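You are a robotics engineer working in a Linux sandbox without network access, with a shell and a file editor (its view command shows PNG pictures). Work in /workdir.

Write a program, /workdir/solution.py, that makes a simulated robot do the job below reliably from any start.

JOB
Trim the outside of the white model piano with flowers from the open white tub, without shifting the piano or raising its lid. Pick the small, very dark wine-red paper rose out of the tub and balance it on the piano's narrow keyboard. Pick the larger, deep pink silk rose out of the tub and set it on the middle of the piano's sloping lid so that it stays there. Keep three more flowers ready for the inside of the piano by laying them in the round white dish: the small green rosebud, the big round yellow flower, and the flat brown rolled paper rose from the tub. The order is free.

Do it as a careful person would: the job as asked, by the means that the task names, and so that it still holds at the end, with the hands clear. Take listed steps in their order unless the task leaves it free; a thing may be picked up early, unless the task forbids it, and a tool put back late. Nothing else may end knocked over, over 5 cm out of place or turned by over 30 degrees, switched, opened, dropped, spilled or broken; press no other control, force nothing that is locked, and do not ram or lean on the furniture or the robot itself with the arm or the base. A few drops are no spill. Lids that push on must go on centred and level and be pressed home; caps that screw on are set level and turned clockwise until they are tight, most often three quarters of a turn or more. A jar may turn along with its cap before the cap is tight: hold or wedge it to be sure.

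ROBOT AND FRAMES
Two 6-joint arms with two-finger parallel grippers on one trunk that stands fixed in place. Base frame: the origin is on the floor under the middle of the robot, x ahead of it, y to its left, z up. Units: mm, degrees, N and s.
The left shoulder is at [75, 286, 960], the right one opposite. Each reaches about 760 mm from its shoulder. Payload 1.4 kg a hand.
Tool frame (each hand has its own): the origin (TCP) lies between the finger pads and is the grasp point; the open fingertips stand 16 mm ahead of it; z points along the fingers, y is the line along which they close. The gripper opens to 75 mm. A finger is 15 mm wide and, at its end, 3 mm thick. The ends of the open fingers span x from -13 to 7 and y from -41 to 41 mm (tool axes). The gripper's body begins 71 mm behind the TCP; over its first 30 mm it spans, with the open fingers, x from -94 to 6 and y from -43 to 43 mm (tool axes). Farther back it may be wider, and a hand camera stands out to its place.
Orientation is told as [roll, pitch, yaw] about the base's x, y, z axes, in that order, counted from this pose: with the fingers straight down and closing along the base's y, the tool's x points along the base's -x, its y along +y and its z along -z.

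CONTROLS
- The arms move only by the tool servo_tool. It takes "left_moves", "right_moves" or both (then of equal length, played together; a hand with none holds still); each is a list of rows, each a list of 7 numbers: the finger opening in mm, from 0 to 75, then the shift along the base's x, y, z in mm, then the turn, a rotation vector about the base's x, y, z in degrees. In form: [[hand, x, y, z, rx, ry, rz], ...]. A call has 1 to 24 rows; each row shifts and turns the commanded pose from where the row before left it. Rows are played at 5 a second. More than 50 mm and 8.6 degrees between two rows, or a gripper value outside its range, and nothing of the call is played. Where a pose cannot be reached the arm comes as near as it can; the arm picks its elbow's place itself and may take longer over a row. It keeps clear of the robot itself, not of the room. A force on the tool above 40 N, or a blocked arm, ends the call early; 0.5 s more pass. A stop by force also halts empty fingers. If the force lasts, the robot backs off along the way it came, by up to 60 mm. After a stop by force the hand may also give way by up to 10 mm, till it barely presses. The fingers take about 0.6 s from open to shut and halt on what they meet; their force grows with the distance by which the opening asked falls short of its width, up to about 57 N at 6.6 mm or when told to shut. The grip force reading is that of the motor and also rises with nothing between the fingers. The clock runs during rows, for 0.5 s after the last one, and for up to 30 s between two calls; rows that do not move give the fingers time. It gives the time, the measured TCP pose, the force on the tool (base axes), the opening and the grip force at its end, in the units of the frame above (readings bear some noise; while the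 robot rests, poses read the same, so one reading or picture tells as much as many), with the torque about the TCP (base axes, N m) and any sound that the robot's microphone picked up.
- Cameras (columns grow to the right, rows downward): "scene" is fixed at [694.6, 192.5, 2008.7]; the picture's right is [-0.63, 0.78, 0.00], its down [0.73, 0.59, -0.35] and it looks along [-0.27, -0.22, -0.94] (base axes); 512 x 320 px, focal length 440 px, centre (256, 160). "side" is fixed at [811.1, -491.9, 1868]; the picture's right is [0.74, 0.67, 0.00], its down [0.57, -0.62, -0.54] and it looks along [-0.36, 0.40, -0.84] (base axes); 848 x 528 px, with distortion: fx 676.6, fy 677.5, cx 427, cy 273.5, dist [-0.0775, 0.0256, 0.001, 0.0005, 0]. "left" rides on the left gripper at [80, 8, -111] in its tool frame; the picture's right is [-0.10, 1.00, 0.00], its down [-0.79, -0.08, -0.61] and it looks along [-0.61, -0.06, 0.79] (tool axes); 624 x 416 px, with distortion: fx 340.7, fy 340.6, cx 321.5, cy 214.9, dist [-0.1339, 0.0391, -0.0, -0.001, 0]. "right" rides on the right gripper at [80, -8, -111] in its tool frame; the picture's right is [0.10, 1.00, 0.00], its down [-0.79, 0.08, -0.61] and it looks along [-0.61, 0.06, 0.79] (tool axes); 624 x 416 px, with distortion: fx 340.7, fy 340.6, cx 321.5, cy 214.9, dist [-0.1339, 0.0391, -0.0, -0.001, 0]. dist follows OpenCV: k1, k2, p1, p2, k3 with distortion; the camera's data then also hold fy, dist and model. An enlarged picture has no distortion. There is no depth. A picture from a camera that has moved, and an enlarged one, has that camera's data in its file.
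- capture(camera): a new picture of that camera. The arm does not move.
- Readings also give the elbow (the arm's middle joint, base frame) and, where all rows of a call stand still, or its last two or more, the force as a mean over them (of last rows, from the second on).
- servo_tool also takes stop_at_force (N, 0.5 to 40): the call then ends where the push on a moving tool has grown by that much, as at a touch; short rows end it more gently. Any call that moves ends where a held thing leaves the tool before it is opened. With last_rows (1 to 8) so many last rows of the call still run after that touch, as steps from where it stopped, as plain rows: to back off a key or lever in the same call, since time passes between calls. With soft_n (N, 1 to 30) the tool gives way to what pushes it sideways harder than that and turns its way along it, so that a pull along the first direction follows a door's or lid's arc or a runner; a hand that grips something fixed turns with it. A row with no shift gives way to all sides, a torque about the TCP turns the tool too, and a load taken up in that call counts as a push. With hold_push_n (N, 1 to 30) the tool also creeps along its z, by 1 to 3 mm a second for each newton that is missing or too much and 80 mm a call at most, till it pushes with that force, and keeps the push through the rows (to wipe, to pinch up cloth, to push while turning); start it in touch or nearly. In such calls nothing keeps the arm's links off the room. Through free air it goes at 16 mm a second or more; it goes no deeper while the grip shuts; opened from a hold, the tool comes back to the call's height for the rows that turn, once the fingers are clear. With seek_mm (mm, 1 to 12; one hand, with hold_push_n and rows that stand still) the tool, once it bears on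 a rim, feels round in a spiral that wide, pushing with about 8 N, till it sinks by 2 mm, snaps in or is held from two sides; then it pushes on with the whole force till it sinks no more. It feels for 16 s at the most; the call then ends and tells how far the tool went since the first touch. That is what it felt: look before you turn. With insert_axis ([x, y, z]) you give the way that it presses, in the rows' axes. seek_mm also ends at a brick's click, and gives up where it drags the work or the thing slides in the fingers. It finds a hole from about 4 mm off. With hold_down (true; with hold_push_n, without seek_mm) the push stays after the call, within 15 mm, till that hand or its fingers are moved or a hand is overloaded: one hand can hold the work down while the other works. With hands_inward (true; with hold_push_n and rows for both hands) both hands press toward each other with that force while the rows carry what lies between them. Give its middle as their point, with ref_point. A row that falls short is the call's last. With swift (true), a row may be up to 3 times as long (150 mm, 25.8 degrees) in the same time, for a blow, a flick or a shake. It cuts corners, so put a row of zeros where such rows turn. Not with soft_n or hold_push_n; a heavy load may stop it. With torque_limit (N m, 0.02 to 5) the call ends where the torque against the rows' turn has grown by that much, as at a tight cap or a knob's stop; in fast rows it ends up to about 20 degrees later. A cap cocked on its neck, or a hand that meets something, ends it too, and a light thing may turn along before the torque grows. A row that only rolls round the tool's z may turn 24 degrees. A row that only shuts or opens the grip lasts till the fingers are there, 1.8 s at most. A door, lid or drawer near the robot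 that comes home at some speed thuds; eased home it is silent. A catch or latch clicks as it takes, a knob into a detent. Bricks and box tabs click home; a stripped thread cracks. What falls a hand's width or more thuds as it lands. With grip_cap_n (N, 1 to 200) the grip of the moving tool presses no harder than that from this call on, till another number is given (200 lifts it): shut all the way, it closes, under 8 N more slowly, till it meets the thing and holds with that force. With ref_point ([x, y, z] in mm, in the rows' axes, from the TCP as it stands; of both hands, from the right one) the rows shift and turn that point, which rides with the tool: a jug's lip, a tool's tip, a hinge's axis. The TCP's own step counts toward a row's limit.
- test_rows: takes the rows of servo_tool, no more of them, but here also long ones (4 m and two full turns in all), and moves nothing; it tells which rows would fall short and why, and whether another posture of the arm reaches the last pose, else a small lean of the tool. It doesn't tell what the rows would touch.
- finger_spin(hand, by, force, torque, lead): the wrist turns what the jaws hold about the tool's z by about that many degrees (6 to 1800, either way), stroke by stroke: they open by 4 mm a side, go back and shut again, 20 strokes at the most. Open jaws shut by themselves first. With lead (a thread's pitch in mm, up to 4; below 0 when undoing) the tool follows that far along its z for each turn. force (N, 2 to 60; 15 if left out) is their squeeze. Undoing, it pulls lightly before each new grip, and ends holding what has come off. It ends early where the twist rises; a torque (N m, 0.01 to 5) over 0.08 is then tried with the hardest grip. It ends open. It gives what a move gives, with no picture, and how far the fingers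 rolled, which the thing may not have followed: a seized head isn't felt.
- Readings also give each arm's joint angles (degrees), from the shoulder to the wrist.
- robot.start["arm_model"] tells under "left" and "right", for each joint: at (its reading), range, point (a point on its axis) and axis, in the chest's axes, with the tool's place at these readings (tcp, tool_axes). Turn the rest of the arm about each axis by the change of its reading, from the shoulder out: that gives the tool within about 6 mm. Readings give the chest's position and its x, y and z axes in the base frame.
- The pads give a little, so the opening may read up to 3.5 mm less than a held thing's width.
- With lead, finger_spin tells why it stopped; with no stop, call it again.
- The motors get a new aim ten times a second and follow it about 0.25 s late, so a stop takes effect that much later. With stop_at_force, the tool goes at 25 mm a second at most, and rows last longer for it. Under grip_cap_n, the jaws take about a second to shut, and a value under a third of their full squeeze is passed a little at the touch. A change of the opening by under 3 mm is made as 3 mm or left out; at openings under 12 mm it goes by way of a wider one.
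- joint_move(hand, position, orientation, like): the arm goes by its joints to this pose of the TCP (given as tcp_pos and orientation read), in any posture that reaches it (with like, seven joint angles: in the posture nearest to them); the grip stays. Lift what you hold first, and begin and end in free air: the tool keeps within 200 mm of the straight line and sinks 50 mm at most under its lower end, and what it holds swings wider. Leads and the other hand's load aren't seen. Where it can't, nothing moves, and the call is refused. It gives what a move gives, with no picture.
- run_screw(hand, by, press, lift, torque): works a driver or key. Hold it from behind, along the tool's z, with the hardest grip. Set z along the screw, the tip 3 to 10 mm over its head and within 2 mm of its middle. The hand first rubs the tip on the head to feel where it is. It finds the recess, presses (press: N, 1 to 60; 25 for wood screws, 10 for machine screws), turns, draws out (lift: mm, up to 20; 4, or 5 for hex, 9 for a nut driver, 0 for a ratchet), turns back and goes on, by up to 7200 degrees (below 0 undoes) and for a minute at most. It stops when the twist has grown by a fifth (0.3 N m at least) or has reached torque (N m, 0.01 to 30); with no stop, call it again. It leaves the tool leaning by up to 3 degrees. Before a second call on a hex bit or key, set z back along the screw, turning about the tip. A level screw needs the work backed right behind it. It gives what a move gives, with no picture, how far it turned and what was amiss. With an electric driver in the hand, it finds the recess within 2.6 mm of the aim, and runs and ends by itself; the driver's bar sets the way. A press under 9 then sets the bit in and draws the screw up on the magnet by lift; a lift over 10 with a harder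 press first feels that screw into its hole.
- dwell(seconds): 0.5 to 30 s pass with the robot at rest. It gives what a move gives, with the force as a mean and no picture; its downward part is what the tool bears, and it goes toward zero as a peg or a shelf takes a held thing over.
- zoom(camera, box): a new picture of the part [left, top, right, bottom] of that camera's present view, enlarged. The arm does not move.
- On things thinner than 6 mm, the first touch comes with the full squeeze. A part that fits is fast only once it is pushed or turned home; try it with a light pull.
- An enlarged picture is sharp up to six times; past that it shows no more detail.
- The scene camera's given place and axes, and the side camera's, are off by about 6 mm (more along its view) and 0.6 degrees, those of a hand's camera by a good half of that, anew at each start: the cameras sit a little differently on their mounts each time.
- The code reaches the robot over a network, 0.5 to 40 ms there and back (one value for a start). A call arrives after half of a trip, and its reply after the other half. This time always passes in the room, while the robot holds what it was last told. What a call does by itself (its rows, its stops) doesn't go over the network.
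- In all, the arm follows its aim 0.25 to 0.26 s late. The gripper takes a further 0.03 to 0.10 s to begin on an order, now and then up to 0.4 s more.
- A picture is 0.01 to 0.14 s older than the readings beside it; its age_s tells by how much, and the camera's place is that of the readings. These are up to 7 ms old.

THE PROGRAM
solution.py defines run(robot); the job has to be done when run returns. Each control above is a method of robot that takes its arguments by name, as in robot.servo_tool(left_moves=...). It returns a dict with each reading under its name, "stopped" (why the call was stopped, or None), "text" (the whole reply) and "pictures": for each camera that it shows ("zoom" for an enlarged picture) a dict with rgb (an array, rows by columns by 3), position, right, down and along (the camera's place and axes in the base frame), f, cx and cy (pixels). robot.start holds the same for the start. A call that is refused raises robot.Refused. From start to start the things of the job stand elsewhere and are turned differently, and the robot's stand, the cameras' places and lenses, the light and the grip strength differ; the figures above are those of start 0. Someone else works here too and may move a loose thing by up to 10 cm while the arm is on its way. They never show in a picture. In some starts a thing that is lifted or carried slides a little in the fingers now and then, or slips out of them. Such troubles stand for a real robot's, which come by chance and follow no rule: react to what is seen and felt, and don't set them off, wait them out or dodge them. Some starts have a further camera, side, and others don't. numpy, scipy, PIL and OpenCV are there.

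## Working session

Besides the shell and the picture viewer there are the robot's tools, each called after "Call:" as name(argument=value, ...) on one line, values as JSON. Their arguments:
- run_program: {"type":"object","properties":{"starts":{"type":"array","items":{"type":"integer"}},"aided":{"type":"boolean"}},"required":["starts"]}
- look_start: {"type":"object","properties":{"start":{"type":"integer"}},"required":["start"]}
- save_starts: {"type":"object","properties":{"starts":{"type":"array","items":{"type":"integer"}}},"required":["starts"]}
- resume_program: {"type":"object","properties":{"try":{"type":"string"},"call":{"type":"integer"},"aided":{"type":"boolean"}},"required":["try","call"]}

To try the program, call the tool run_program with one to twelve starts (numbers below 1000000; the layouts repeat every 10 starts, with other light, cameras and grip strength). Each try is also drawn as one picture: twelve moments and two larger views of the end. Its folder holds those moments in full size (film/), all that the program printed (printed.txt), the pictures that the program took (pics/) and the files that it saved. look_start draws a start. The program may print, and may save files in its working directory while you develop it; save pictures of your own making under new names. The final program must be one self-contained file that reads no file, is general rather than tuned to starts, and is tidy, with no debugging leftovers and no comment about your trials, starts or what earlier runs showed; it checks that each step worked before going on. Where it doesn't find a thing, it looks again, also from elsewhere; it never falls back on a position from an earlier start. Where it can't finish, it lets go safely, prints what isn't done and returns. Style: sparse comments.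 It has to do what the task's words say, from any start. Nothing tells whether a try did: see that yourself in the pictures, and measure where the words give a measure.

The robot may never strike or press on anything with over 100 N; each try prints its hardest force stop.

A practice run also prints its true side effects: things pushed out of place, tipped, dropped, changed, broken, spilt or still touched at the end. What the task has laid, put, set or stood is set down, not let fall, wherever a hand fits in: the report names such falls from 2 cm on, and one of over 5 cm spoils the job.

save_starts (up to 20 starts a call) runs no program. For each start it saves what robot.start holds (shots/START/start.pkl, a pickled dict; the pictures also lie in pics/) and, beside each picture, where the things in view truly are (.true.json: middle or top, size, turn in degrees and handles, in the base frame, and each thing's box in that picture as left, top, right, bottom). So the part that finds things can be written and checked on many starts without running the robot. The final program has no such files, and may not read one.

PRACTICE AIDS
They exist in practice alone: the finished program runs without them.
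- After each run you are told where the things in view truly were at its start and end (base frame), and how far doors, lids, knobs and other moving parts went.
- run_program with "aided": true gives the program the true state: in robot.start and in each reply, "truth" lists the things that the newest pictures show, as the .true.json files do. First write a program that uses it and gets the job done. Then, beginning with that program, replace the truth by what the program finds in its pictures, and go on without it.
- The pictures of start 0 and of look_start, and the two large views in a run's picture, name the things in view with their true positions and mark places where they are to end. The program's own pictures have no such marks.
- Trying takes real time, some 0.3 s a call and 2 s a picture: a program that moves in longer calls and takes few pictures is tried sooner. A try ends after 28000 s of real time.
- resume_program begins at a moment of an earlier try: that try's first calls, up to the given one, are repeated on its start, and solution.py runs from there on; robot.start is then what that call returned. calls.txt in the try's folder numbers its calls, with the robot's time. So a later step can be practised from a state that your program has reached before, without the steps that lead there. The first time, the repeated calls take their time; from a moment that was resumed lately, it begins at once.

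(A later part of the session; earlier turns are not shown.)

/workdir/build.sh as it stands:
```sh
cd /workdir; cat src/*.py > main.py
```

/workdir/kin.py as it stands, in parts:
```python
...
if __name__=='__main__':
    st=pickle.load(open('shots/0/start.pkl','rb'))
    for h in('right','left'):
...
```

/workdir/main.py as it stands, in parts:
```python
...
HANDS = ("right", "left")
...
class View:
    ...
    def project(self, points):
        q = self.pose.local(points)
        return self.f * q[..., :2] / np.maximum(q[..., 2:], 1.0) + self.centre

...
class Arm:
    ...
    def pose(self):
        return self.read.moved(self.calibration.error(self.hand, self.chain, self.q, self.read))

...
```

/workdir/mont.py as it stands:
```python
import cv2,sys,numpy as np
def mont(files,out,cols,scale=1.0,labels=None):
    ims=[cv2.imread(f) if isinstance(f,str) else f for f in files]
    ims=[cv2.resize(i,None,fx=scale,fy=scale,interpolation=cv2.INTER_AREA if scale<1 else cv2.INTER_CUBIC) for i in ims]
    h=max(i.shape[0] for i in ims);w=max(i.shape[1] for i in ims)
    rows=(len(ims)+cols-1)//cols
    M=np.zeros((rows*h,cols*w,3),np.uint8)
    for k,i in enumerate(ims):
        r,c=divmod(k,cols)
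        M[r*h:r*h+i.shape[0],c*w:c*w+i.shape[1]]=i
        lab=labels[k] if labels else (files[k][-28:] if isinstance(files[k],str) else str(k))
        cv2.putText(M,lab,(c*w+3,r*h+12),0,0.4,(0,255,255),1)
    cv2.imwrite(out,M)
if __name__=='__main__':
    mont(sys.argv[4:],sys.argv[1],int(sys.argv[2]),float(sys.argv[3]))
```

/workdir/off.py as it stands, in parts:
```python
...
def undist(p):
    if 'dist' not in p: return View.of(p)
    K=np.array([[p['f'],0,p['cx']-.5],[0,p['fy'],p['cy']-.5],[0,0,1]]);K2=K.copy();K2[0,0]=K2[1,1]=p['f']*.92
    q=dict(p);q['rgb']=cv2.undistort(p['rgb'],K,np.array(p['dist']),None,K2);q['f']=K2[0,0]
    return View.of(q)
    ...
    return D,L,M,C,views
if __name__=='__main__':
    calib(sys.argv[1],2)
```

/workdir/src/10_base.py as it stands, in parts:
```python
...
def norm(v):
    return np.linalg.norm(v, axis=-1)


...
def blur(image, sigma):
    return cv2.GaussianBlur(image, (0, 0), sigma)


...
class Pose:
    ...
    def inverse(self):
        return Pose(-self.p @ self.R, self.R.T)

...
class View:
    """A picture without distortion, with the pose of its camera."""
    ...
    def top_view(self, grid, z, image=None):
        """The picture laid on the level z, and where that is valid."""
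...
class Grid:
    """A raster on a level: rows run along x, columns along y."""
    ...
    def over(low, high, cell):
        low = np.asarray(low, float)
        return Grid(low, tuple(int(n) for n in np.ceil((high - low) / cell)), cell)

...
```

Call:
run_program(starts=[0,3,5,9,14,16,17,18], aided=true)

```text
start 0: the program ran to its end; ended at 48 s after 43 calls; force stops 0; side effects: none; picture: runs/007_start0/film.png
truly, at the start (base frame, mm): wine-red paper rose middle [584.0, -74.0, 775.0], turned -90.0 degrees; piano keyboard top [483.0, 47.0, 821.0], turned -60.0 degrees; pink silk rose middle [510.0, -100.0, 778.0], turned -90.0 degrees; piano lid top top [592.0, 135.0, 873.0], turned -60.0 degrees; green rosebud middle [377.0, 18.0, 773.0], turned -36.0 degrees; trinket dish middle [329.0, -153.0, 772.0], turned -173.0 degrees; yellow ranunculus middle [309.0, 85.0, 775.0], turned -179.0 degrees; rolled paper rose middle [584.0, -127.0, 771.0], turned -90.0 degrees; tall support block middle [520.0, 68.0, 853.0], turned -60.0 degrees; flower tub middle [530.0, -100.0, 789.0], turned -90.0 degrees; black tub lid middle [380.0, 260.0, 762.0], turned -90.0 degrees; piano lid middle [564.0, 113.0, 873.0], turned to 11.9 degrees (shut 12.0, open 96.0); model piano middle [570.0, 100.0, 808.0], turned -60.0 degrees; tall support block middle [625.0, 129.0, 853.0], turned -60.0 degrees
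truly, at the end (base frame, mm): wine-red paper rose middle [584.0, -74.0, 775.0], turned -90.0 degrees; piano keyboard top [483.0, 47.0, 821.0], turned -60.0 degrees; pink silk rose middle [510.0, -100.0, 778.0], turned -90.0 degrees; piano lid top top [592.0, 135.0, 873.0], turned -60.0 degrees; green rosebud middle [377.0, 18.0, 773.0], turned -36.0 degrees; trinket dish middle [329.0, -153.0, 772.0], turned -173.0 degrees; yellow ranunculus middle [309.0, 85.0, 775.0], turned -179.0 degrees; rolled paper rose middle [584.0, -127.0, 771.0], turned -90.0 degrees; tall support block middle [520.0, 68.0, 853.0], turned -60.0 degrees; piano lid middle [564.0, 113.0, 873.0], turned to 11.9 degrees (shut 12.0, open 96.0); black tub lid middle [380.0, 260.0, 762.0], turned -90.0 degrees; model piano middle [570.0, 100.0, 808.0], turned -60.0 degrees; tall support block middle [625.0, 129.0, 853.0], turned -60.0 degrees; glass mixing mat middle [613.0, 318.0, 762.0], turned -90.0 degrees; flower tub middle [530.0, -100.0, 789.0], turned -90.0 degrees; low spacer block middle [613.0, 451.0, 768.0], turned -97.0 degrees
truly, parts that move: piano lid turns from 12 (shut) to 96 (open) degrees: 11.9 at the start, 11.9 to 11.9 on the way, 11.9 at the end
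err [1.2 0.6 0.9] [2.2 1.2 2.3] creep [0.4 0.3 0.3] [1.1 0.6 1.1]

start 3: the program ran to its end; ended at 48 s after 43 calls; force stops 0; side effects: none; picture: runs/007_start3/film.png
truly, at the start (base frame, mm): wine-red paper rose middle [584.0, -74.0, 775.0], turned -90.0 degrees; piano keyboard top [483.0, 47.0, 821.0], turned -60.0 degrees; pink silk rose middle [510.0, -100.0, 778.0], turned -90.0 degrees; piano lid top top [592.0, 135.0, 873.0], turned -60.0 degrees; green rosebud middle [382.0, 13.0, 773.0], turned 127.0 degrees; trinket dish middle [359.0, -128.0, 772.0], turned 2.0 degrees; yellow ranunculus middle [354.0, 131.0, 775.0], turned 149.0 degrees; rolled paper rose middle [584.0, -127.0, 771.0], turned -90.0 degrees; tall support block middle [520.0, 68.0, 853.0], turned -60.0 degrees; black tub lid middle [380.0, 260.0, 762.0], turned -90.0 degrees; piano lid middle [564.0, 113.0, 873.0], turned to 11.9 degrees (shut 12.0, open 96.0); model piano middle [570.0, 100.0, 808.0], turned -60.0 degrees; flower tub middle [530.0, -100.0, 789.0], turned -90.0 degrees; tall support block middle [625.0, 129.0, 853.0], turned -60.0 degrees; glass mixing mat middle [613.0, 318.0, 762.0], turned -90.0 degrees
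truly, at the end (base frame, mm): wine-red paper rose middle [584.0, -74.0, 775.0], turned -90.0 degrees; piano keyboard top [483.0, 47.0, 821.0], turned -60.0 degrees; pink silk rose middle [510.0, -100.0, 778.0], turned -90.0 degrees; piano lid top top [592.0, 135.0, 873.0], turned -60.0 degrees; green rosebud middle [382.0, 13.0, 773.0], turned 127.0 degrees; trinket dish middle [359.0, -128.0, 772.0], turned 2.0 degrees; yellow ranunculus middle [354.0, 131.0, 775.0], turned 149.0 degrees; rolled paper rose middle [584.0, -127.0, 771.0], turned -90.0 degrees; tall support block middle [520.0, 68.0, 853.0], turned -60.0 degrees; black tub lid middle [380.0, 260.0, 762.0], turned -90.0 degrees; piano lid middle [564.0, 113.0, 873.0], turned to 11.9 degrees (shut 12.0, open 96.0); model piano middle [570.0, 100.0, 808.0], turned -60.0 degrees; tall support block middle [625.0, 129.0, 853.0], turned -60.0 degrees; glass mixing mat middle [613.0, 318.0, 762.0], turned -90.0 degrees; flower tub middle [530.0, -100.0, 789.0], turned -90.0 degrees; low spacer block middle [613.0, 451.0, 768.0], turned -97.0 degrees
truly, parts that move: piano lid turns from 12 (shut) to 96 (open) degrees: 11.9 at the start, 11.9 to 11.9 on the way, 11.9 at the end
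err [1.5 1.7 1.2] [3.4 3.2 2.7] creep [0.4 0.3 0.2] [0.9 0.8 0.8]

start 5: the program ran to its end; ended at 47 s after 42 calls; force stops 0; side effects: none; picture: runs/007_start5/film.png
truly, at the start (base frame, mm): wine-red paper rose middle [584.0, -24.0, 775.0], turned -90.0 degrees; piano keyboard top [483.0, 97.0, 821.0], turned -60.0 degrees; pink silk rose middle [510.0, -50.0, 778.0], turned -90.0 degrees; piano lid top top [592.0, 185.0, 873.0], turned -60.0 degrees; green rosebud middle [383.0, 61.0, 773.0], turned 60.0 degrees; trinket dish middle [324.0, -99.0, 772.0], turned -73.0 degrees; yellow ranunculus middle [299.0, 61.0, 775.0], turned -12.0 degrees; rolled paper rose middle [584.0, -77.0, 771.0], turned -90.0 degrees; tall support block middle [520.0, 118.0, 853.0], turned -60.0 degrees; piano lid middle [564.0, 163.0, 873.0], turned to 11.9 degrees (shut 12.0, open 96.0); black tub lid middle [380.0, 310.0, 762.0], turned -90.0 degrees; model piano middle [570.0, 150.0, 808.0], turned -60.0 degrees; flower tub middle [530.0, -50.0, 789.0], turned -90.0 degrees; tall support block middle [625.0, 179.0, 853.0], turned -60.0 degrees
truly, at the end (base frame, mm): wine-red paper rose middle [584.0, -24.0, 775.0], turned -90.0 degrees; piano keyboard top [483.0, 97.0, 821.0], turned -60.0 degrees; pink silk rose middle [510.0, -50.0, 778.0], turned -90.0 degrees; piano lid top top [592.0, 185.0, 873.0], turned -60.0 degrees; green rosebud middle [383.0, 61.0, 773.0], turned 60.0 degrees; trinket dish middle [324.0, -99.0, 772.0], turned -73.0 degrees; yellow ranunculus middle [299.0, 61.0, 775.0], turned -12.0 degrees; rolled paper rose middle [584.0, -77.0, 771.0], turned -90.0 degrees; tall support block middle [520.0, 118.0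, 853.0], turned -60.0 degrees; piano lid middle [564.0, 163.0, 873.0], turned to 11.9 degrees (shut 12.0, open 96.0); model piano middle [570.0, 150.0, 808.0], turned -60.0 degrees; black tub lid middle [380.0, 310.0, 762.0], turned -90.0 degrees; tall support block middle [625.0, 179.0, 853.0], turned -60.0 degrees; flower tub middle [530.0, -50.0, 789.0], turned -90.0 degrees; glass mixing mat middle [613.0, 368.0, 762.0], turned -90.0 degrees; large wooden heart middle [759.0, 140.0, 761.0], turned -85.0 degrees
truly, parts that move: piano lid turns from 12 (shut) to 96 (open) degrees: 11.9 at the start, 11.9 to 11.9 on the way, 11.9 at the end
err [1.8 1.6 1.4] [4.5 3.  4.5] creep [0.3 0.5 0.5] [0.8 1.3 0.9]

start 9: the program ran to its end; ended at 48 s after 42 calls; force stops 0; side effects: none; picture: runs/007_start9/film.png
truly, at the start (base frame, mm): wine-red paper rose middle [584.0, -124.0, 775.0], turned -90.0 degrees; piano keyboard top [483.0, -3.0, 821.0], turned -60.0 degrees; pink silk rose middle [510.0, -150.0, 778.0], turned -90.0 degrees; piano lid top top [592.0, 85.0, 873.0], turned -60.0 degrees; green rosebud middle [392.0, -55.0, 773.0], turned -53.0 degrees; trinket dish middle [319.0, -156.0, 772.0], turned -170.0 degrees; yellow ranunculus middle [306.0, 37.0, 775.0], turned 39.0 degrees; rolled paper rose middle [584.0, -177.0, 771.0], turned -90.0 degrees; tall support block middle [520.0, 18.0, 853.0], turned -60.0 degrees; black tub lid middle [380.0, 210.0, 762.0], turned -90.0 degrees; piano lid middle [564.0, 63.0, 873.0], turned to 11.9 degrees (shut 12.0, open 96.0); model piano middle [570.0, 50.0, 808.0], turned -60.0 degrees; flower tub middle [530.0, -150.0, 789.0], turned -90.0 degrees; tall support block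 middle [625.0, 79.0, 853.0], turned -60.0 degrees
truly, at the end (base frame, mm): wine-red paper rose middle [584.0, -124.0, 775.0], turned -90.0 degrees; piano keyboard top [483.0, -3.0, 821.0], turned -60.0 degrees; pink silk rose middle [510.0, -150.0, 778.0], turned -90.0 degrees; piano lid top top [592.0, 85.0, 873.0], turned -60.0 degrees; green rosebud middle [392.0, -55.0, 773.0], turned -53.0 degrees; trinket dish middle [319.0, -156.0, 772.0], turned -170.0 degrees; yellow ranunculus middle [306.0, 37.0, 775.0], turned 39.0 degrees; rolled paper rose middle [584.0, -177.0, 771.0], turned -90.0 degrees; black tub lid middle [380.0, 210.0, 762.0], turned -90.0 degrees; tall support block middle [520.0, 18.0, 853.0], turned -60.0 degrees; piano lid middle [564.0, 63.0, 873.0], turned to 11.9 degrees (shut 12.0, open 96.0); model piano middle [570.0, 50.0, 808.0], turned -60.0 degrees; tall support block middle [625.0, 79.0, 853.0], turned -60.0 degrees; glass mixing mat middle [613.0, 268.0, 762.0], turned -90.0 degrees; low spacer block middle [613.0, 401.0, 768.0], turned -97.0 degrees; flower tub middle [530.0, -150.0, 789.0], turned -90.0 degrees
truly, parts that move: piano lid turns from 12 (shut) to 96 (open) degrees: 11.9 at the start, 11.9 to 11.9 on the way, 11.9 at the end
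err [1.4 1.  1.2] [2.5 2.5 2.7] creep [0.4 0.3 0.3] [1.1 0.6 0.5]

start 14: the program ran to its end; ended at 48 s after 44 calls; force stops 0; side effects: none; picture: runs/007_start14/film.png
truly, at the start (base frame, mm): wine-red paper rose middle [584.0, -74.0, 775.0], turned -90.0 degrees; piano keyboard top [483.0, 47.0, 821.0], turned -60.0 degrees; pink silk rose middle [510.0, -100.0, 778.0], turned -90.0 degrees; piano lid top top [592.0, 135.0, 873.0], turned -60.0 degrees; green rosebud middle [384.0, 1.0, 773.0], turned -168.0 degrees; trinket dish middle [359.0, -110.0, 772.0], turned 179.0 degrees; yellow ranunculus middle [387.0, 122.0, 775.0], turned 103.0 degrees; rolled paper rose middle [584.0, -127.0, 771.0], turned -90.0 degrees; tall support block middle [520.0, 68.0, 853.0], turned -60.0 degrees; black tub lid middle [380.0, 260.0, 762.0], turned -90.0 degrees; piano lid middle [564.0, 113.0, 873.0], turned to 11.9 degrees (shut 12.0, open 96.0); model piano middle [570.0, 100.0, 808.0], turned -60.0 degrees; flower tub middle [530.0, -100.0, 789.0], turned -90.0 degrees; tall support block middle [625.0, 129.0, 853.0], turned -60.0 degrees; glass mixing mat middle [613.0, 318.0, 762.0], turned -90.0 degrees
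truly, at the end (base frame, mm): wine-red paper rose middle [584.0, -74.0, 775.0], turned -90.0 degrees; piano keyboard top [483.0, 47.0, 821.0], turned -60.0 degrees; pink silk rose middle [510.0, -100.0, 778.0], turned -90.0 degrees; piano lid top top [592.0, 135.0, 873.0], turned -60.0 degrees; green rosebud middle [384.0, 1.0, 773.0], turned -168.0 degrees; trinket dish middle [359.0, -110.0, 772.0], turned 179.0 degrees; yellow ranunculus middle [387.0, 122.0, 775.0], turned 103.0 degrees; rolled paper rose middle [584.0, -127.0, 771.0], turned -90.0 degrees; tall support block middle [520.0, 68.0, 853.0], turned -60.0 degrees; piano lid middle [564.0, 113.0, 873.0], turned to 11.9 degrees (shut 12.0, open 96.0); black tub lid middle [380.0, 260.0, 762.0], turned -90.0 degrees; model piano middle [570.0, 100.0, 808.0], turned -60.0 degrees; tall support block middle [625.0, 129.0, 853.0], turned -60.0 degrees; glass mixing mat middle [613.0, 318.0, 762.0], turned -90.0 degrees; flower tub middle [530.0, -100.0, 789.0], turned -90.0 degrees; low spacer block middle [613.0, 451.0, 768.0], turned -97.0 degrees
truly, parts that move: piano lid turns from 12 (shut) to 96 (open) degrees: 11.9 at the start, 11.9 to 11.9 on the way, 11.9 at the end
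err [1.9 0.7 1.1] [3.6 2.5 2.1] creep [0.4 0.2 0.1] [1.  0.5 0.4]

start 16: the program ran to its end; ended at 47 s after 42 calls; force stops 0; side effects: none; picture: runs/007_start16/film.png
truly, at the start (base frame, mm): wine-red paper rose middle [584.0, -74.0, 775.0], turned -90.0 degrees; piano keyboard top [483.0, 47.0, 821.0], turned -60.0 degrees; pink silk rose middle [510.0, -100.0, 778.0], turned -90.0 degrees; piano lid top top [592.0, 135.0, 873.0], turned -60.0 degrees; green rosebud middle [364.0, 4.0, 773.0], turned -172.0 degrees; trinket dish middle [317.0, -99.0, 772.0], turned 79.0 degrees; yellow ranunculus middle [325.0, 89.0, 775.0], turned -108.0 degrees; rolled paper rose middle [584.0, -127.0, 771.0], turned -90.0 degrees; tall support block middle [520.0, 68.0, 853.0], turned -60.0 degrees; black tub lid middle [380.0, 260.0, 762.0], turned -90.0 degrees; piano lid middle [564.0, 113.0, 873.0], turned to 11.9 degrees (shut 12.0, open 96.0); flower tub middle [530.0, -100.0, 789.0], turned -90.0 degrees; model piano middle [570.0, 100.0, 808.0], turned -60.0 degrees; tall support block middle [625.0, 129.0, 853.0], turned -60.0 degrees
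truly, at the end (base frame, mm): wine-red paper rose middle [584.0, -74.0, 775.0], turned -90.0 degrees; piano keyboard top [483.0, 47.0, 821.0], turned -60.0 degrees; pink silk rose middle [510.0, -100.0, 778.0], turned -90.0 degrees; piano lid top top [592.0, 135.0, 873.0], turned -60.0 degrees; green rosebud middle [364.0, 4.0, 773.0], turned -172.0 degrees; trinket dish middle [317.0, -99.0, 772.0], turned 79.0 degrees; yellow ranunculus middle [325.0, 89.0, 775.0], turned -108.0 degrees; rolled paper rose middle [584.0, -127.0, 771.0], turned -90.0 degrees; tall support block middle [520.0, 68.0, 853.0], turned -60.0 degrees; black tub lid middle [380.0, 260.0, 762.0], turned -90.0 degrees; piano lid middle [564.0, 113.0, 873.0], turned to 11.9 degrees (shut 12.0, open 96.0); model piano middle [570.0, 100.0, 808.0], turned -60.0 degrees; tall support block middle [625.0, 129.0, 853.0], turned -60.0 degrees; glass mixing mat middle [613.0, 318.0, 762.0], turned -90.0 degrees; flower tub middle [530.0, -100.0, 789.0], turned -90.0 degrees; low spacer block middle [613.0, 451.0, 768.0], turned -97.0 degrees
truly, parts that move: piano lid turns from 12 (shut) to 96 (open) degrees: 11.9 at the start, 11.9 to 11.9 on the way, 11.9 at the end
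err [1.2 1.8 1.1] [3.  4.  2.4] creep [0.3 0.4 0.3] [0.8 1.2 0.9]

start 17: the program ran to its end; ended at 48 s after 43 calls; force stops 0; side effects: none; picture: runs/007_start17/film.png
truly, at the start (base frame, mm): wine-red paper rose middle [584.0, -24.0, 775.0], turned -90.0 degrees; piano keyboard top [483.0, 97.0, 821.0], turned -60.0 degrees; pink silk rose middle [510.0, -50.0, 778.0], turned -90.0 degrees; piano lid top top [592.0, 185.0, 873.0], turned -60.0 degrees; green rosebud middle [394.0, 92.0, 773.0], turned -12.0 degrees; trinket dish middle [337.0, -88.0, 772.0], turned 72.0 degrees; yellow ranunculus middle [334.0, 27.0, 775.0], turned -157.0 degrees; rolled paper rose middle [584.0, -77.0, 771.0], turned -90.0 degrees; tall support block middle [520.0, 118.0, 853.0], turned -60.0 degrees; piano lid middle [564.0, 163.0, 873.0], turned to 11.9 degrees (shut 12.0, open 96.0); black tub lid middle [380.0, 310.0, 762.0], turned -90.0 degrees; model piano middle [570.0, 150.0, 808.0], turned -60.0 degrees; flower tub middle [530.0, -50.0, 789.0], turned -90.0 degrees; tall support block middle [625.0, 179.0, 853.0], turned -60.0 degrees
truly, at the end (base frame, mm): wine-red paper rose middle [584.0, -24.0, 775.0], turned -90.0 degrees; piano keyboard top [483.0, 97.0, 821.0], turned -60.0 degrees; pink silk rose middle [510.0, -50.0, 778.0], turned -90.0 degrees; piano lid top top [592.0, 185.0, 873.0], turned -60.0 degrees; green rosebud middle [394.0, 92.0, 773.0], turned -12.0 degrees; trinket dish middle [337.0, -88.0, 772.0], turned 72.0 degrees; yellow ranunculus middle [334.0, 27.0, 775.0], turned -157.0 degrees; rolled paper rose middle [584.0, -77.0, 771.0], turned -90.0 degrees; tall support block middle [520.0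, 118.0, 853.0], turned -60.0 degrees; piano lid middle [564.0, 163.0, 873.0], turned to 11.9 degrees (shut 12.0, open 96.0); model piano middle [570.0, 150.0, 808.0], turned -60.0 degrees; black tub lid middle [380.0, 310.0, 762.0], turned -90.0 degrees; tall support block middle [625.0, 179.0, 853.0], turned -60.0 degrees; flower tub middle [530.0, -50.0, 789.0], turned -90.0 degrees; glass mixing mat middle [613.0, 368.0, 762.0], turned -90.0 degrees; large wooden heart middle [759.0, 140.0, 761.0], turned -85.0 degrees
truly, parts that move: piano lid turns from 12 (shut) to 96 (open) degrees: 11.9 at the start, 11.9 to 11.9 on the way, 11.9 at the end
err [0.9 0.6 0.6] [1.5 1.5 1.1] creep [0.4 0.2 0.3] [0.9 0.7 0.9]

start 18: the program ran to its end; ended at 48 s after 44 calls; force stops 0; side effects: none; picture: runs/007_start18/film.png
truly, at the start (base frame, mm): wine-red paper rose middle [584.0, -74.0, 775.0], turned -90.0 degrees; piano keyboard top [483.0, 47.0, 821.0], turned -60.0 degrees; pink silk rose middle [510.0, -100.0, 778.0], turned -90.0 degrees; piano lid top top [592.0, 135.0, 873.0], turned -60.0 degrees; green rosebud middle [375.0, -30.0, 773.0], turned -69.0 degrees; trinket dish middle [354.0, -141.0, 772.0], turned 93.0 degrees; yellow ranunculus middle [336.0, 127.0, 775.0], turned 81.0 degrees; rolled paper rose middle [584.0, -127.0, 771.0], turned -90.0 degrees; tall support block middle [520.0, 68.0, 853.0], turned -60.0 degrees; black tub lid middle [380.0, 260.0, 762.0], turned -90.0 degrees; piano lid middle [564.0, 113.0, 873.0], turned to 11.9 degrees (shut 12.0, open 96.0); model piano middle [570.0, 100.0, 808.0], turned -60.0 degrees; flower tub middle [530.0, -100.0, 789.0], turned -90.0 degrees; tall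 support block middle [625.0, 129.0, 853.0], turned -60.0 degrees; glass mixing mat middle [613.0, 318.0, 762.0], turned -90.0 degrees
truly, at the end (base frame, mm): wine-red paper rose middle [584.0, -74.0, 775.0], turned -90.0 degrees; piano keyboard top [483.0, 47.0, 821.0], turned -60.0 degrees; pink silk rose middle [510.0, -100.0, 778.0], turned -90.0 degrees; piano lid top top [592.0, 135.0, 873.0], turned -60.0 degrees; green rosebud middle [375.0, -30.0, 773.0], turned -69.0 degrees; trinket dish middle [354.0, -141.0, 772.0], turned 93.0 degrees; yellow ranunculus middle [336.0, 127.0, 775.0], turned 81.0 degrees; rolled paper rose middle [584.0, -127.0, 771.0], turned -90.0 degrees; tall support block middle [520.0, 68.0, 853.0], turned -60.0 degrees; black tub lid middle [380.0, 260.0, 762.0], turned -90.0 degrees; piano lid middle [564.0, 113.0, 873.0], turned to 11.9 degrees (shut 12.0, open 96.0); model piano middle [570.0, 100.0, 808.0], turned -60.0 degrees; tall support block middle [625.0, 129.0, 853.0], turned -60.0 degrees; glass mixing mat middle [613.0, 318.0, 762.0], turned -90.0 degrees; flower tub middle [530.0, -100.0, 789.0], turned -90.0 degrees; low spacer block middle [613.0, 451.0, 768.0], turned -97.0 degrees
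truly, parts that move: piano lid turns from 12 (shut) to 96 (open) degrees: 11.9 at the start, 11.9 to 11.9 on the way, 11.9 at the end
err [1.8 0.8 1.4] [4.8 1.6 3.7] creep [0.4 0.3 0.3] [1.1 1.  0.8]
```

```bash
ls /workdir/runs
```

```text
002_start0
003_start0
004_start2
005_start3
006_start1
007_start0
007_start14
007_start16
007_start17
007_start18
007_start3
007_start5
007_start9
```

```bash
cd /workdir && cat > dat.py <<'E'
import numpy as np;np.set_printoptions(suppress=True,linewidth=160,precision=2)
import pickle,glob,time,json,sys
from main import *
from mont import mont
RUNS=sorted(glob.glob('/workdir/runs/00[67]_start*'),key=lambda s:int(s.split('start')[-1]))
def load(r): return pickle.load(open(r+'/log.pkl','rb'))
def bgr(x): return np.ascontiguousarray(np.clip(x,0,255).astype('u1')[...,::-1])
E
cat > t1.py <<'E'
from dat import *
ims=[]
for r in RUNS[:3]:
    st,L=load(r)
    for h in HANDS:
        V=[e[4] for e in L if e[0]=='cal' and e[1]==h]
        m=np.mean([np.log(v.rgb.astype('f4').mean(2)+8) for v in V],0)
        im=np.dstack([(m-2.5)*85]*3);im=cv2.resize(bgr(im)[130:330,170:470],None,fx=2.5,fy=2.5,interpolation=cv2.INTER_CUBIC)
        v=V[0]
        for s in(-1,1):
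            for P in([6.5,39.5,16],[6.5,37.5,16],[-5.5,37.5,16],[6.5,44,-10],[-28,37.5,-10]):
                uv=(v.project(np.array(P)*[1,s,1])-[170,130]+.5)*2.5-.5;cv2.circle(im,tuple(int(x) for x in uv),2,(0,0,255),-1)
        ims.append(im);print(v.f,v.centre,v.size,v.pose.p)
mont(ims,'v/a.png',2)
E
python t1.py
```

```text
300.0 [319.8 213.3] [624 414] [  81.77   -9.22 -111.96]
300.0 [319.8 213.3] [624 414] [  80.82    8.44 -111.47]
300.0 [319.8 213.3] [624 414] [  79.03   -8.69 -111.66]
300.0 [319.8 213.3] [624 414] [  80.83    7.5  -111.17]
300.0 [319.8 213.3] [624 414] [  78.91   -7.38 -111.45]
300.0 [319.8 213.3] [624 414] [  79.83    7.85 -111.23]
```

View /workdir/v/a.png

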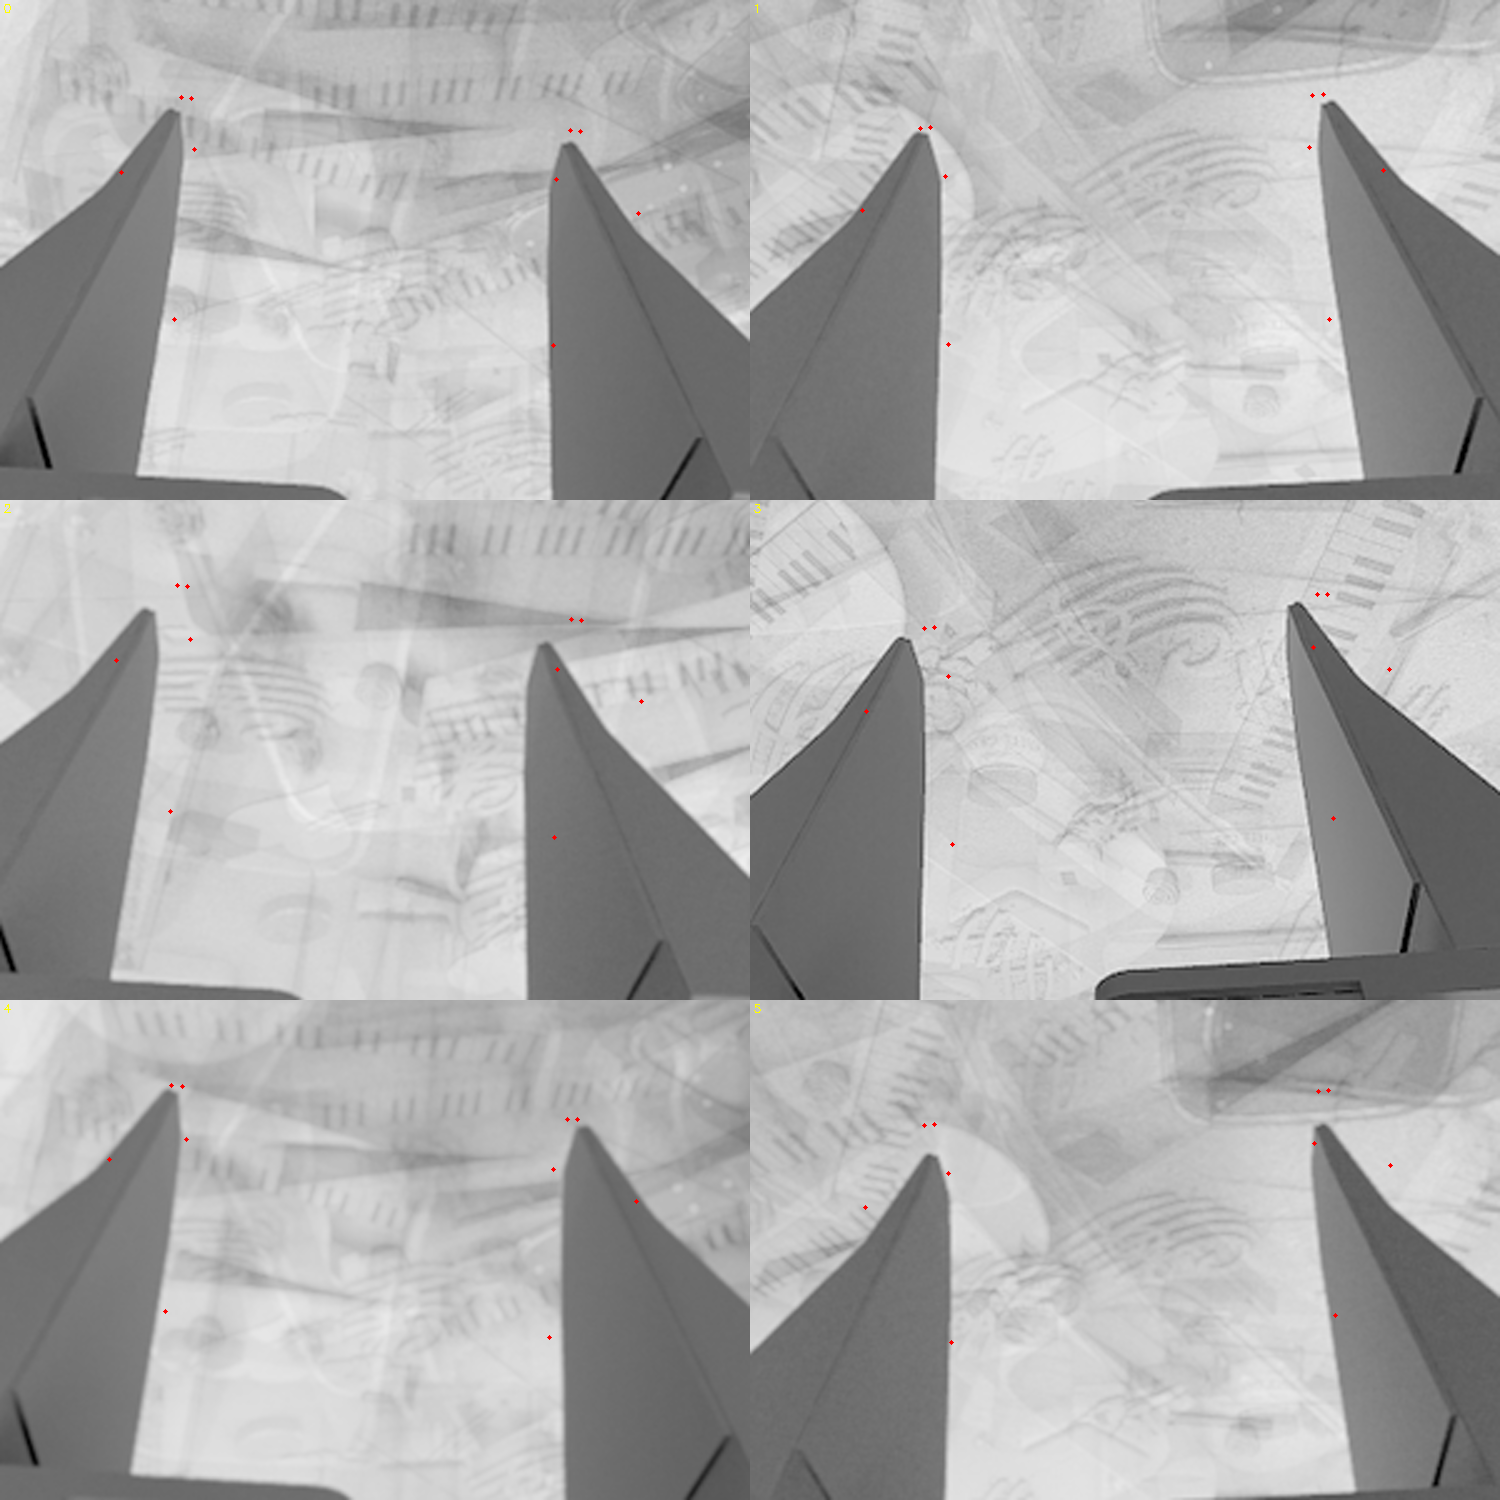

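```bash
cd /workdir && cat >> src/10_base.py <<'E'
def sample(image, uv):
    return map_coordinates(image, [uv[..., 1], uv[..., 0]], order=1, mode="nearest")


def spread(corners, spacing):
    """Evenly spaced points along a polyline."""
    corners = np.asarray(corners, float)
    run = np.r_[0, np.cumsum(norm(np.diff(corners, axis=0)))]
    return np.stack([np.interp(np.arange(0, run[-1], spacing), run, c) for c in corners.T], -1)


def contrast(image, uv, offset):
    """How much brighter the picture is on one side of a chain of pixels than on the other."""
    along = np.gradient(uv, axis=-2)
    across = along[..., ::-1] * [1, -1] * offset / norm(along)[..., None]
    return sample(image, uv + across) - sample(image, uv - across)


def best_of(score, middle, reach, step):
    """Maximises a score, which takes rows of parameters, on a grid and then on finer ones."""
    middle, reach, step = (np.array(v, float) for v in (middle, reach, step))
    for _ in range(6):
        axes = [np.arange(-n, n + 1) * s for n, s in zip(np.round(reach / step), step)]
        tries = middle + np.stack(np.meshgrid(*axes), -1).reshape(-1, len(axes))
        scores = np.concatenate([score(part) for part in np.array_split(tries, len(tries) // 500 + 1)])
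        middle, reach, step = tries[scores.argmax()], np.minimum(reach, step), step / 2
    return middle, scores.max()


E
sh build.sh; cat > t2.py <<'E'
from dat import *
from off import undist
from devlib import pose as rpose
cams=[]
for r in RUNS:
    st,L=load(r)
    for h in HANDS:
        V=[e[4] for e in L if e[0]=='cal' and e[1]==h]
        cams.append((h,V[0],np.mean([v.rgb.astype('f4').mean(2) for v in V],0)))
for d in sorted(glob.glob('shots/*')):
    if int(d[6:]) in [int(r.split('start')[-1]) for r in RUNS]: continue
    st=pickle.load(open(d+'/start.pkl','rb'))
    for h in HANDS:
        v=undist(st['pictures'][h]);v=replace(v,pose=Pose(*rpose(st,h)).inverse()@v.pose)
        cams.append((h,v,v.rgb.astype('f4').mean(2)))
F=np.array([[6.5,44,-10],[6.5,39.5,16],[6.5,37.5,16],[-5.5,37.5,15],[-28,37.5,-10]])
def fit(v,im,F,x0=(0,0,0),reach=(12,12,12)):
    im=blur(im,.8);edge=spread(F,1.);depth=v.pose.R
    def score(x):
        x=x@v.pose.R.T
        return sum(np.tanh(-s*contrast(im,v.project(edge*[1,s,1]-x[:,None]),1.)/25).mean(1) for s in(-1,1))/2
    return best_of(score,x0,reach,(1,1,3))
if __name__=='__main__':
    X=[];t=time.time()
    for h,v,im in cams:
        x,s=fit(v,im,F);X.append(np.r_[v.pose.R@x,x,s,h=='left'])
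    X=np.array(X);print((time.time()-t)/len(X));print(X[:18]);print(X[:,6].min(),X.mean(0),X.std(0))
    for k in(0,1): print(X[X[:,7]==k].mean(0))
E
python t2.py
```

```text
0.21201025247573851
[[ 0.78  1.9   2.35  1.97 -1.91  1.5   0.96  0.  ]
 [-2.3  -0.44  4.95 -0.22 -1.19  5.34  0.98  1.  ]
 [ 3.79  6.19  2.33  6.53 -3.94 -0.09  0.98  0.  ]
 [ 0.76  5.48  0.16  5.38 -1.12 -0.66  0.98  1.  ]
 [-2.38 -0.12  5.29 -0.34 -1.38  5.62  0.94  0.  ]
 [ 5.44  0.95  1.77  0.41 -5.44 -1.97  0.97  1.  ]
 [-2.14  0.32  7.22  0.12 -2.72  7.03  0.94  0.  ]
 [ 1.41  1.61  4.06  1.47 -3.72  2.25  0.96  1.  ]
 [-0.55 -1.23  3.35 -1.28 -1.72  2.91  0.96  0.  ]
 [-0.82  0.96 -0.09  1.03  0.62  0.38  0.96  1.  ]
 [ 4.24  1.52 -1.6   1.94 -2.25 -3.75  0.96  0.  ]
 [-4.29 -0.01  7.95  0.41 -1.47  8.91  0.98  1.  ]
 [-0.75  4.    3.62  3.91 -1.31  3.56  0.95  0.  ]
 [-3.15 -0.52  5.24 -0.22 -0.69  6.09  0.99  1.  ]
 [-1.47 -0.66  6.39 -0.81 -2.81  5.91  0.92  0.  ]
 [-4.92  1.01  7.66  1.47 -0.91  9.    0.94  1.  ]
 [ 6.72  1.23 -1.91  1.88 -4.03 -5.53  0.95  0.  ]
 [-2.41 -1.43  3.49 -1.19 -0.12  4.31  0.97  1.  ]]
0.3288666307926178 [ 0.03  0.62  2.36  0.59 -1.48  1.84  0.76  0.5 ] [3.39 2.16 4.75 2.18 2.45 5.29 0.21 0.5 ]
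[-0.29  0.45  2.49  0.42 -1.26  2.17  0.82  0.  ]
[ 0.35  0.79  2.23  0.75 -1.7   1.5   0.7   1.  ]
```

Call:
save_starts(starts=[20,21,22,23,24,25,26,27,28,29,30,31,32,33,34,35,36,37,38,39])

```text
shots/20: start.pkl, pics/000_scene.true.json, pics/000_right.true.json, pics/000_left.true.json, pics/000_side.true.json
shots/21: start.pkl, pics/000_scene.true.json, pics/000_right.true.json, pics/000_left.true.json, pics/000_side.true.json
shots/22: start.pkl, pics/000_scene.true.json, pics/000_right.true.json, pics/000_left.true.json, pics/000_side.true.json
shots/23: start.pkl, pics/000_scene.true.json, pics/000_right.true.json, pics/000_left.true.json, pics/000_side.true.json
shots/24: start.pkl, pics/000_scene.true.json, pics/000_right.true.json, pics/000_left.true.json, pics/000_side.true.json
shots/25: start.pkl, pics/000_scene.true.json, pics/000_right.true.json, pics/000_left.true.json, pics/000_side.true.json
shots/26: start.pkl, pics/000_scene.true.json, pics/000_right.true.json, pics/000_left.true.json, pics/000_side.true.json
shots/27: start.pkl, pics/000_scene.true.json, pics/000_right.true.json, pics/000_left.true.json, pics/000_side.true.json
shots/28: start.pkl, pics/000_scene.true.json, pics/000_right.true.json, pics/000_left.true.json, pics/000_side.true.json
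shots/29: start.pkl, pics/000_scene.true.json, pics/000_right.true.json, pics/000_left.true.json, pics/000_side.true.json
shots/30: start.pkl, pics/000_scene.true.json, pics/000_right.true.json, pics/000_left.true.json, pics/000_side.true.json
shots/31: start.pkl, pics/000_scene.true.json, pics/000_right.true.json, pics/000_left.true.json, pics/000_side.true.json
shots/32: start.pkl, pics/000_scene.true.json, pics/000_right.true.json, pics/000_left.true.json, pics/000_side.true.json
shots/33: start.pkl, pics/000_scene.true.json, pics/000_right.true.json, pics/000_left.true.json, pics/000_side.true.json
shots/34: start.pkl, pics/000_scene.true.json, pics/000_right.true.json, pics/000_left.true.json, pics/000_side.true.json
shots/35: start.pkl, pics/000_scene.true.json, pics/000_right.true.json, pics/000_left.true.json, pics/000_side.true.json
shots/36: start.pkl, pics/000_scene.true.json, pics/000_right.true.json, pics/000_left.true.json, pics/000_side.true.json
shots/37: start.pkl, pics/000_scene.true.json, pics/000_right.true.json, pics/000_left.true.json, pics/000_side.true.json
shots/38: start.pkl, pics/000_scene.true.json, pics/000_right.true.json, pics/000_left.true.json, pics/000_side.true.json
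shots/39: start.pkl, pics/000_scene.true.json, pics/000_right.true.json, pics/000_left.true.json, pics/000_side.true.json
```

Call:
save_starts(starts=[40,41,42,43,44,45,46,47,48,49,50,51,52,53,54,55,56,57,58,59])

```text
shots/40: start.pkl, pics/000_scene.true.json, pics/000_right.true.json, pics/000_left.true.json, pics/000_side.true.json
shots/41: start.pkl, pics/000_scene.true.json, pics/000_right.true.json, pics/000_left.true.json, pics/000_side.true.json
shots/42: start.pkl, pics/000_scene.true.json, pics/000_right.true.json, pics/000_left.true.json, pics/000_side.true.json
shots/43: start.pkl, pics/000_scene.true.json, pics/000_right.true.json, pics/000_left.true.json, pics/000_side.true.json
shots/44: start.pkl, pics/000_scene.true.json, pics/000_right.true.json, pics/000_left.true.json, pics/000_side.true.json
shots/45: start.pkl, pics/000_scene.true.json, pics/000_right.true.json, pics/000_left.true.json, pics/000_side.true.json
shots/46: start.pkl, pics/000_scene.true.json, pics/000_right.true.json, pics/000_left.true.json, pics/000_side.true.json
shots/47: start.pkl, pics/000_scene.true.json, pics/000_right.true.json, pics/000_left.true.json, pics/000_side.true.json
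shots/48: start.pkl, pics/000_scene.true.json, pics/000_right.true.json, pics/000_left.true.json, pics/000_side.true.json
shots/49: start.pkl, pics/000_scene.true.json, pics/000_right.true.json, pics/000_left.true.json, pics/000_side.true.json
shots/50: start.pkl, pics/000_scene.true.json, pics/000_right.true.json, pics/000_left.true.json, pics/000_side.true.json
shots/51: start.pkl, pics/000_scene.true.json, pics/000_right.true.json, pics/000_left.true.json, pics/000_side.true.json
shots/52: start.pkl, pics/000_scene.true.json, pics/000_right.true.json, pics/000_left.true.json, pics/000_side.true.json
shots/53: start.pkl, pics/000_scene.true.json, pics/000_right.true.json, pics/000_left.true.json, pics/000_side.true.json
shots/54: start.pkl, pics/000_scene.true.json, pics/000_right.true.json, pics/000_left.true.json, pics/000_side.true.json
shots/55: start.pkl, pics/000_scene.true.json, pics/000_right.true.json, pics/000_left.true.json, pics/000_side.true.json
shots/56: start.pkl, pics/000_scene.true.json, pics/000_right.true.json, pics/000_left.true.json, pics/000_side.true.json
shots/57: start.pkl, pics/000_scene.true.json, pics/000_right.true.json, pics/000_left.true.json, pics/000_side.true.json
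shots/58: start.pkl, pics/000_scene.true.json, pics/000_right.true.json, pics/000_left.true.json, pics/000_side.true.json
shots/59: start.pkl, pics/000_scene.true.json, pics/000_right.true.json, pics/000_left.true.json, pics/000_side.true.json
```

```bash
cd /workdir && cat > t3.py <<'E'
from t2 import *
from scipy.optimize import minimize
def mk(p): return np.array([[6.5+p[0],44+p[1],-8],[6.5+p[0],39.5+p[2],16],[6.5+p[0],37.5+p[3],16],[-5.5+p[4],37.5+p[5],15],[-28,37.5+p[6],-10]])
p=np.zeros(7)
B=[blur(im,.8) for h,v,im in cams]
for it in range(3):
    F=mk(p);R=[fit(v,im,F) for h,v,im in cams]
    X=np.array([r[0] for r in R]);S=np.array([r[1] for r in R]);ok=S>.6
    T=np.array([c[1].pose.R@x for c,x in zip(cams,X)]);lf=np.array([c[0]=='left' for c in cams])
    print(ok.sum(),'cam',X[ok].mean(0),X[ok].std(0),'tool R',T[ok&~lf].mean(0),'L',T[ok&lf].mean(0),S[:18].mean())
    T0=T-T[ok].mean(0)*[1,0,1]
    def cost(p):
        F=mk(p);e=np.concatenate([np.linspace(a,b,n,endpoint=False) for a,b,n in zip(F[:-1],F[1:],(24,2,12,30))])
        return -np.mean([np.tanh(-s*contrast(B[i],cams[i][1].project(e*[1,s,1]-T0[i]),1.)/60).mean() for i in range(18) for s in(-1,1)])
    p=minimize(cost,p,method='Powell',options=dict(xtol=.02,ftol=1e-4)).x;print(p,cost(p))
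print(mk(p))
E
python t3.py
```

```text
75 cam [ 0.19 -1.23  1.97] [2.23 2.21 4.35] tool R [0.   0.07 2.12] L [-1.06  0.5   2.98] 0.96291
[-1.43  1.06  1.2   0.64 -0.16  0.14  0.71] -0.73291343
79 cam [ 0.06 -0.05  0.1 ] [2.3  2.31 4.33] tool R [ 0.23 -0.12  0.07] L [-0.85  0.42  0.22] 0.97185326
[-1.53  1.19  1.33  0.57 -0.5   0.21  0.72] -0.74555975
78 cam [ 0.1  -0.05  0.05] [2.28 2.33 4.37] tool R [ 0.27 -0.13  0.  ] L [-0.9   0.62  0.28] 0.9720652
[-1.54  1.19  1.33  0.59 -0.55  0.22  0.72] -0.74591774
[[  4.96  45.19  -8.  ]
 [  4.96  40.83  16.  ]
 [  4.96  38.09  16.  ]
 [ -6.05  37.72  15.  ]
 [-28.    38.22 -10.  ]]
```

```bash
cd /workdir && cat > t4.py <<'E'
from dat import *
def stitch(whole,tiles,k):
    f=whole.f*k;centre=(whole.centre+.5)*k-.5;size=tuple(int(n) for n in whole.size*k)
    base=cv2.resize(whole.rgb,size,interpolation=cv2.INTER_LINEAR).astype('f4')
    for t in tiles:
        s=f/t.f;A=np.c_[s*np.eye(2),centre-s*t.centre]
        im=cv2.warpAffine(t.rgb,A,size,flags=cv2.INTER_CUBIC).astype('f4');ok=cv2.warpAffine(np.full(t.rgb.shape[:2],255,'u1'),A,size)==255
        ok=cv2.erode(ok.astype('u1'),np.ones((5,5)))>0
        g=base[ok].mean(0)/im[ok].mean(0)
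        base[ok]=im[ok]*g
    return View(base,f,centre,whole.pose)
def scene(r):
    st,L=load(r);return stitch(L[0][1],[e[1] for e in L if e[0]=='tile'],4.5)
if __name__=='__main__':
    ims=[]
    for r in RUNS:
        v=scene(r);im,ok=v.top_view(Grid.over([180,-280],np.array([780,280]),1.1),775);ims.append(bgr(im))
    mont(ims,'v/a.png',3,labels=[r[-8:] for r in RUNS])
E
python t4.py
```

```text
(no output)
```

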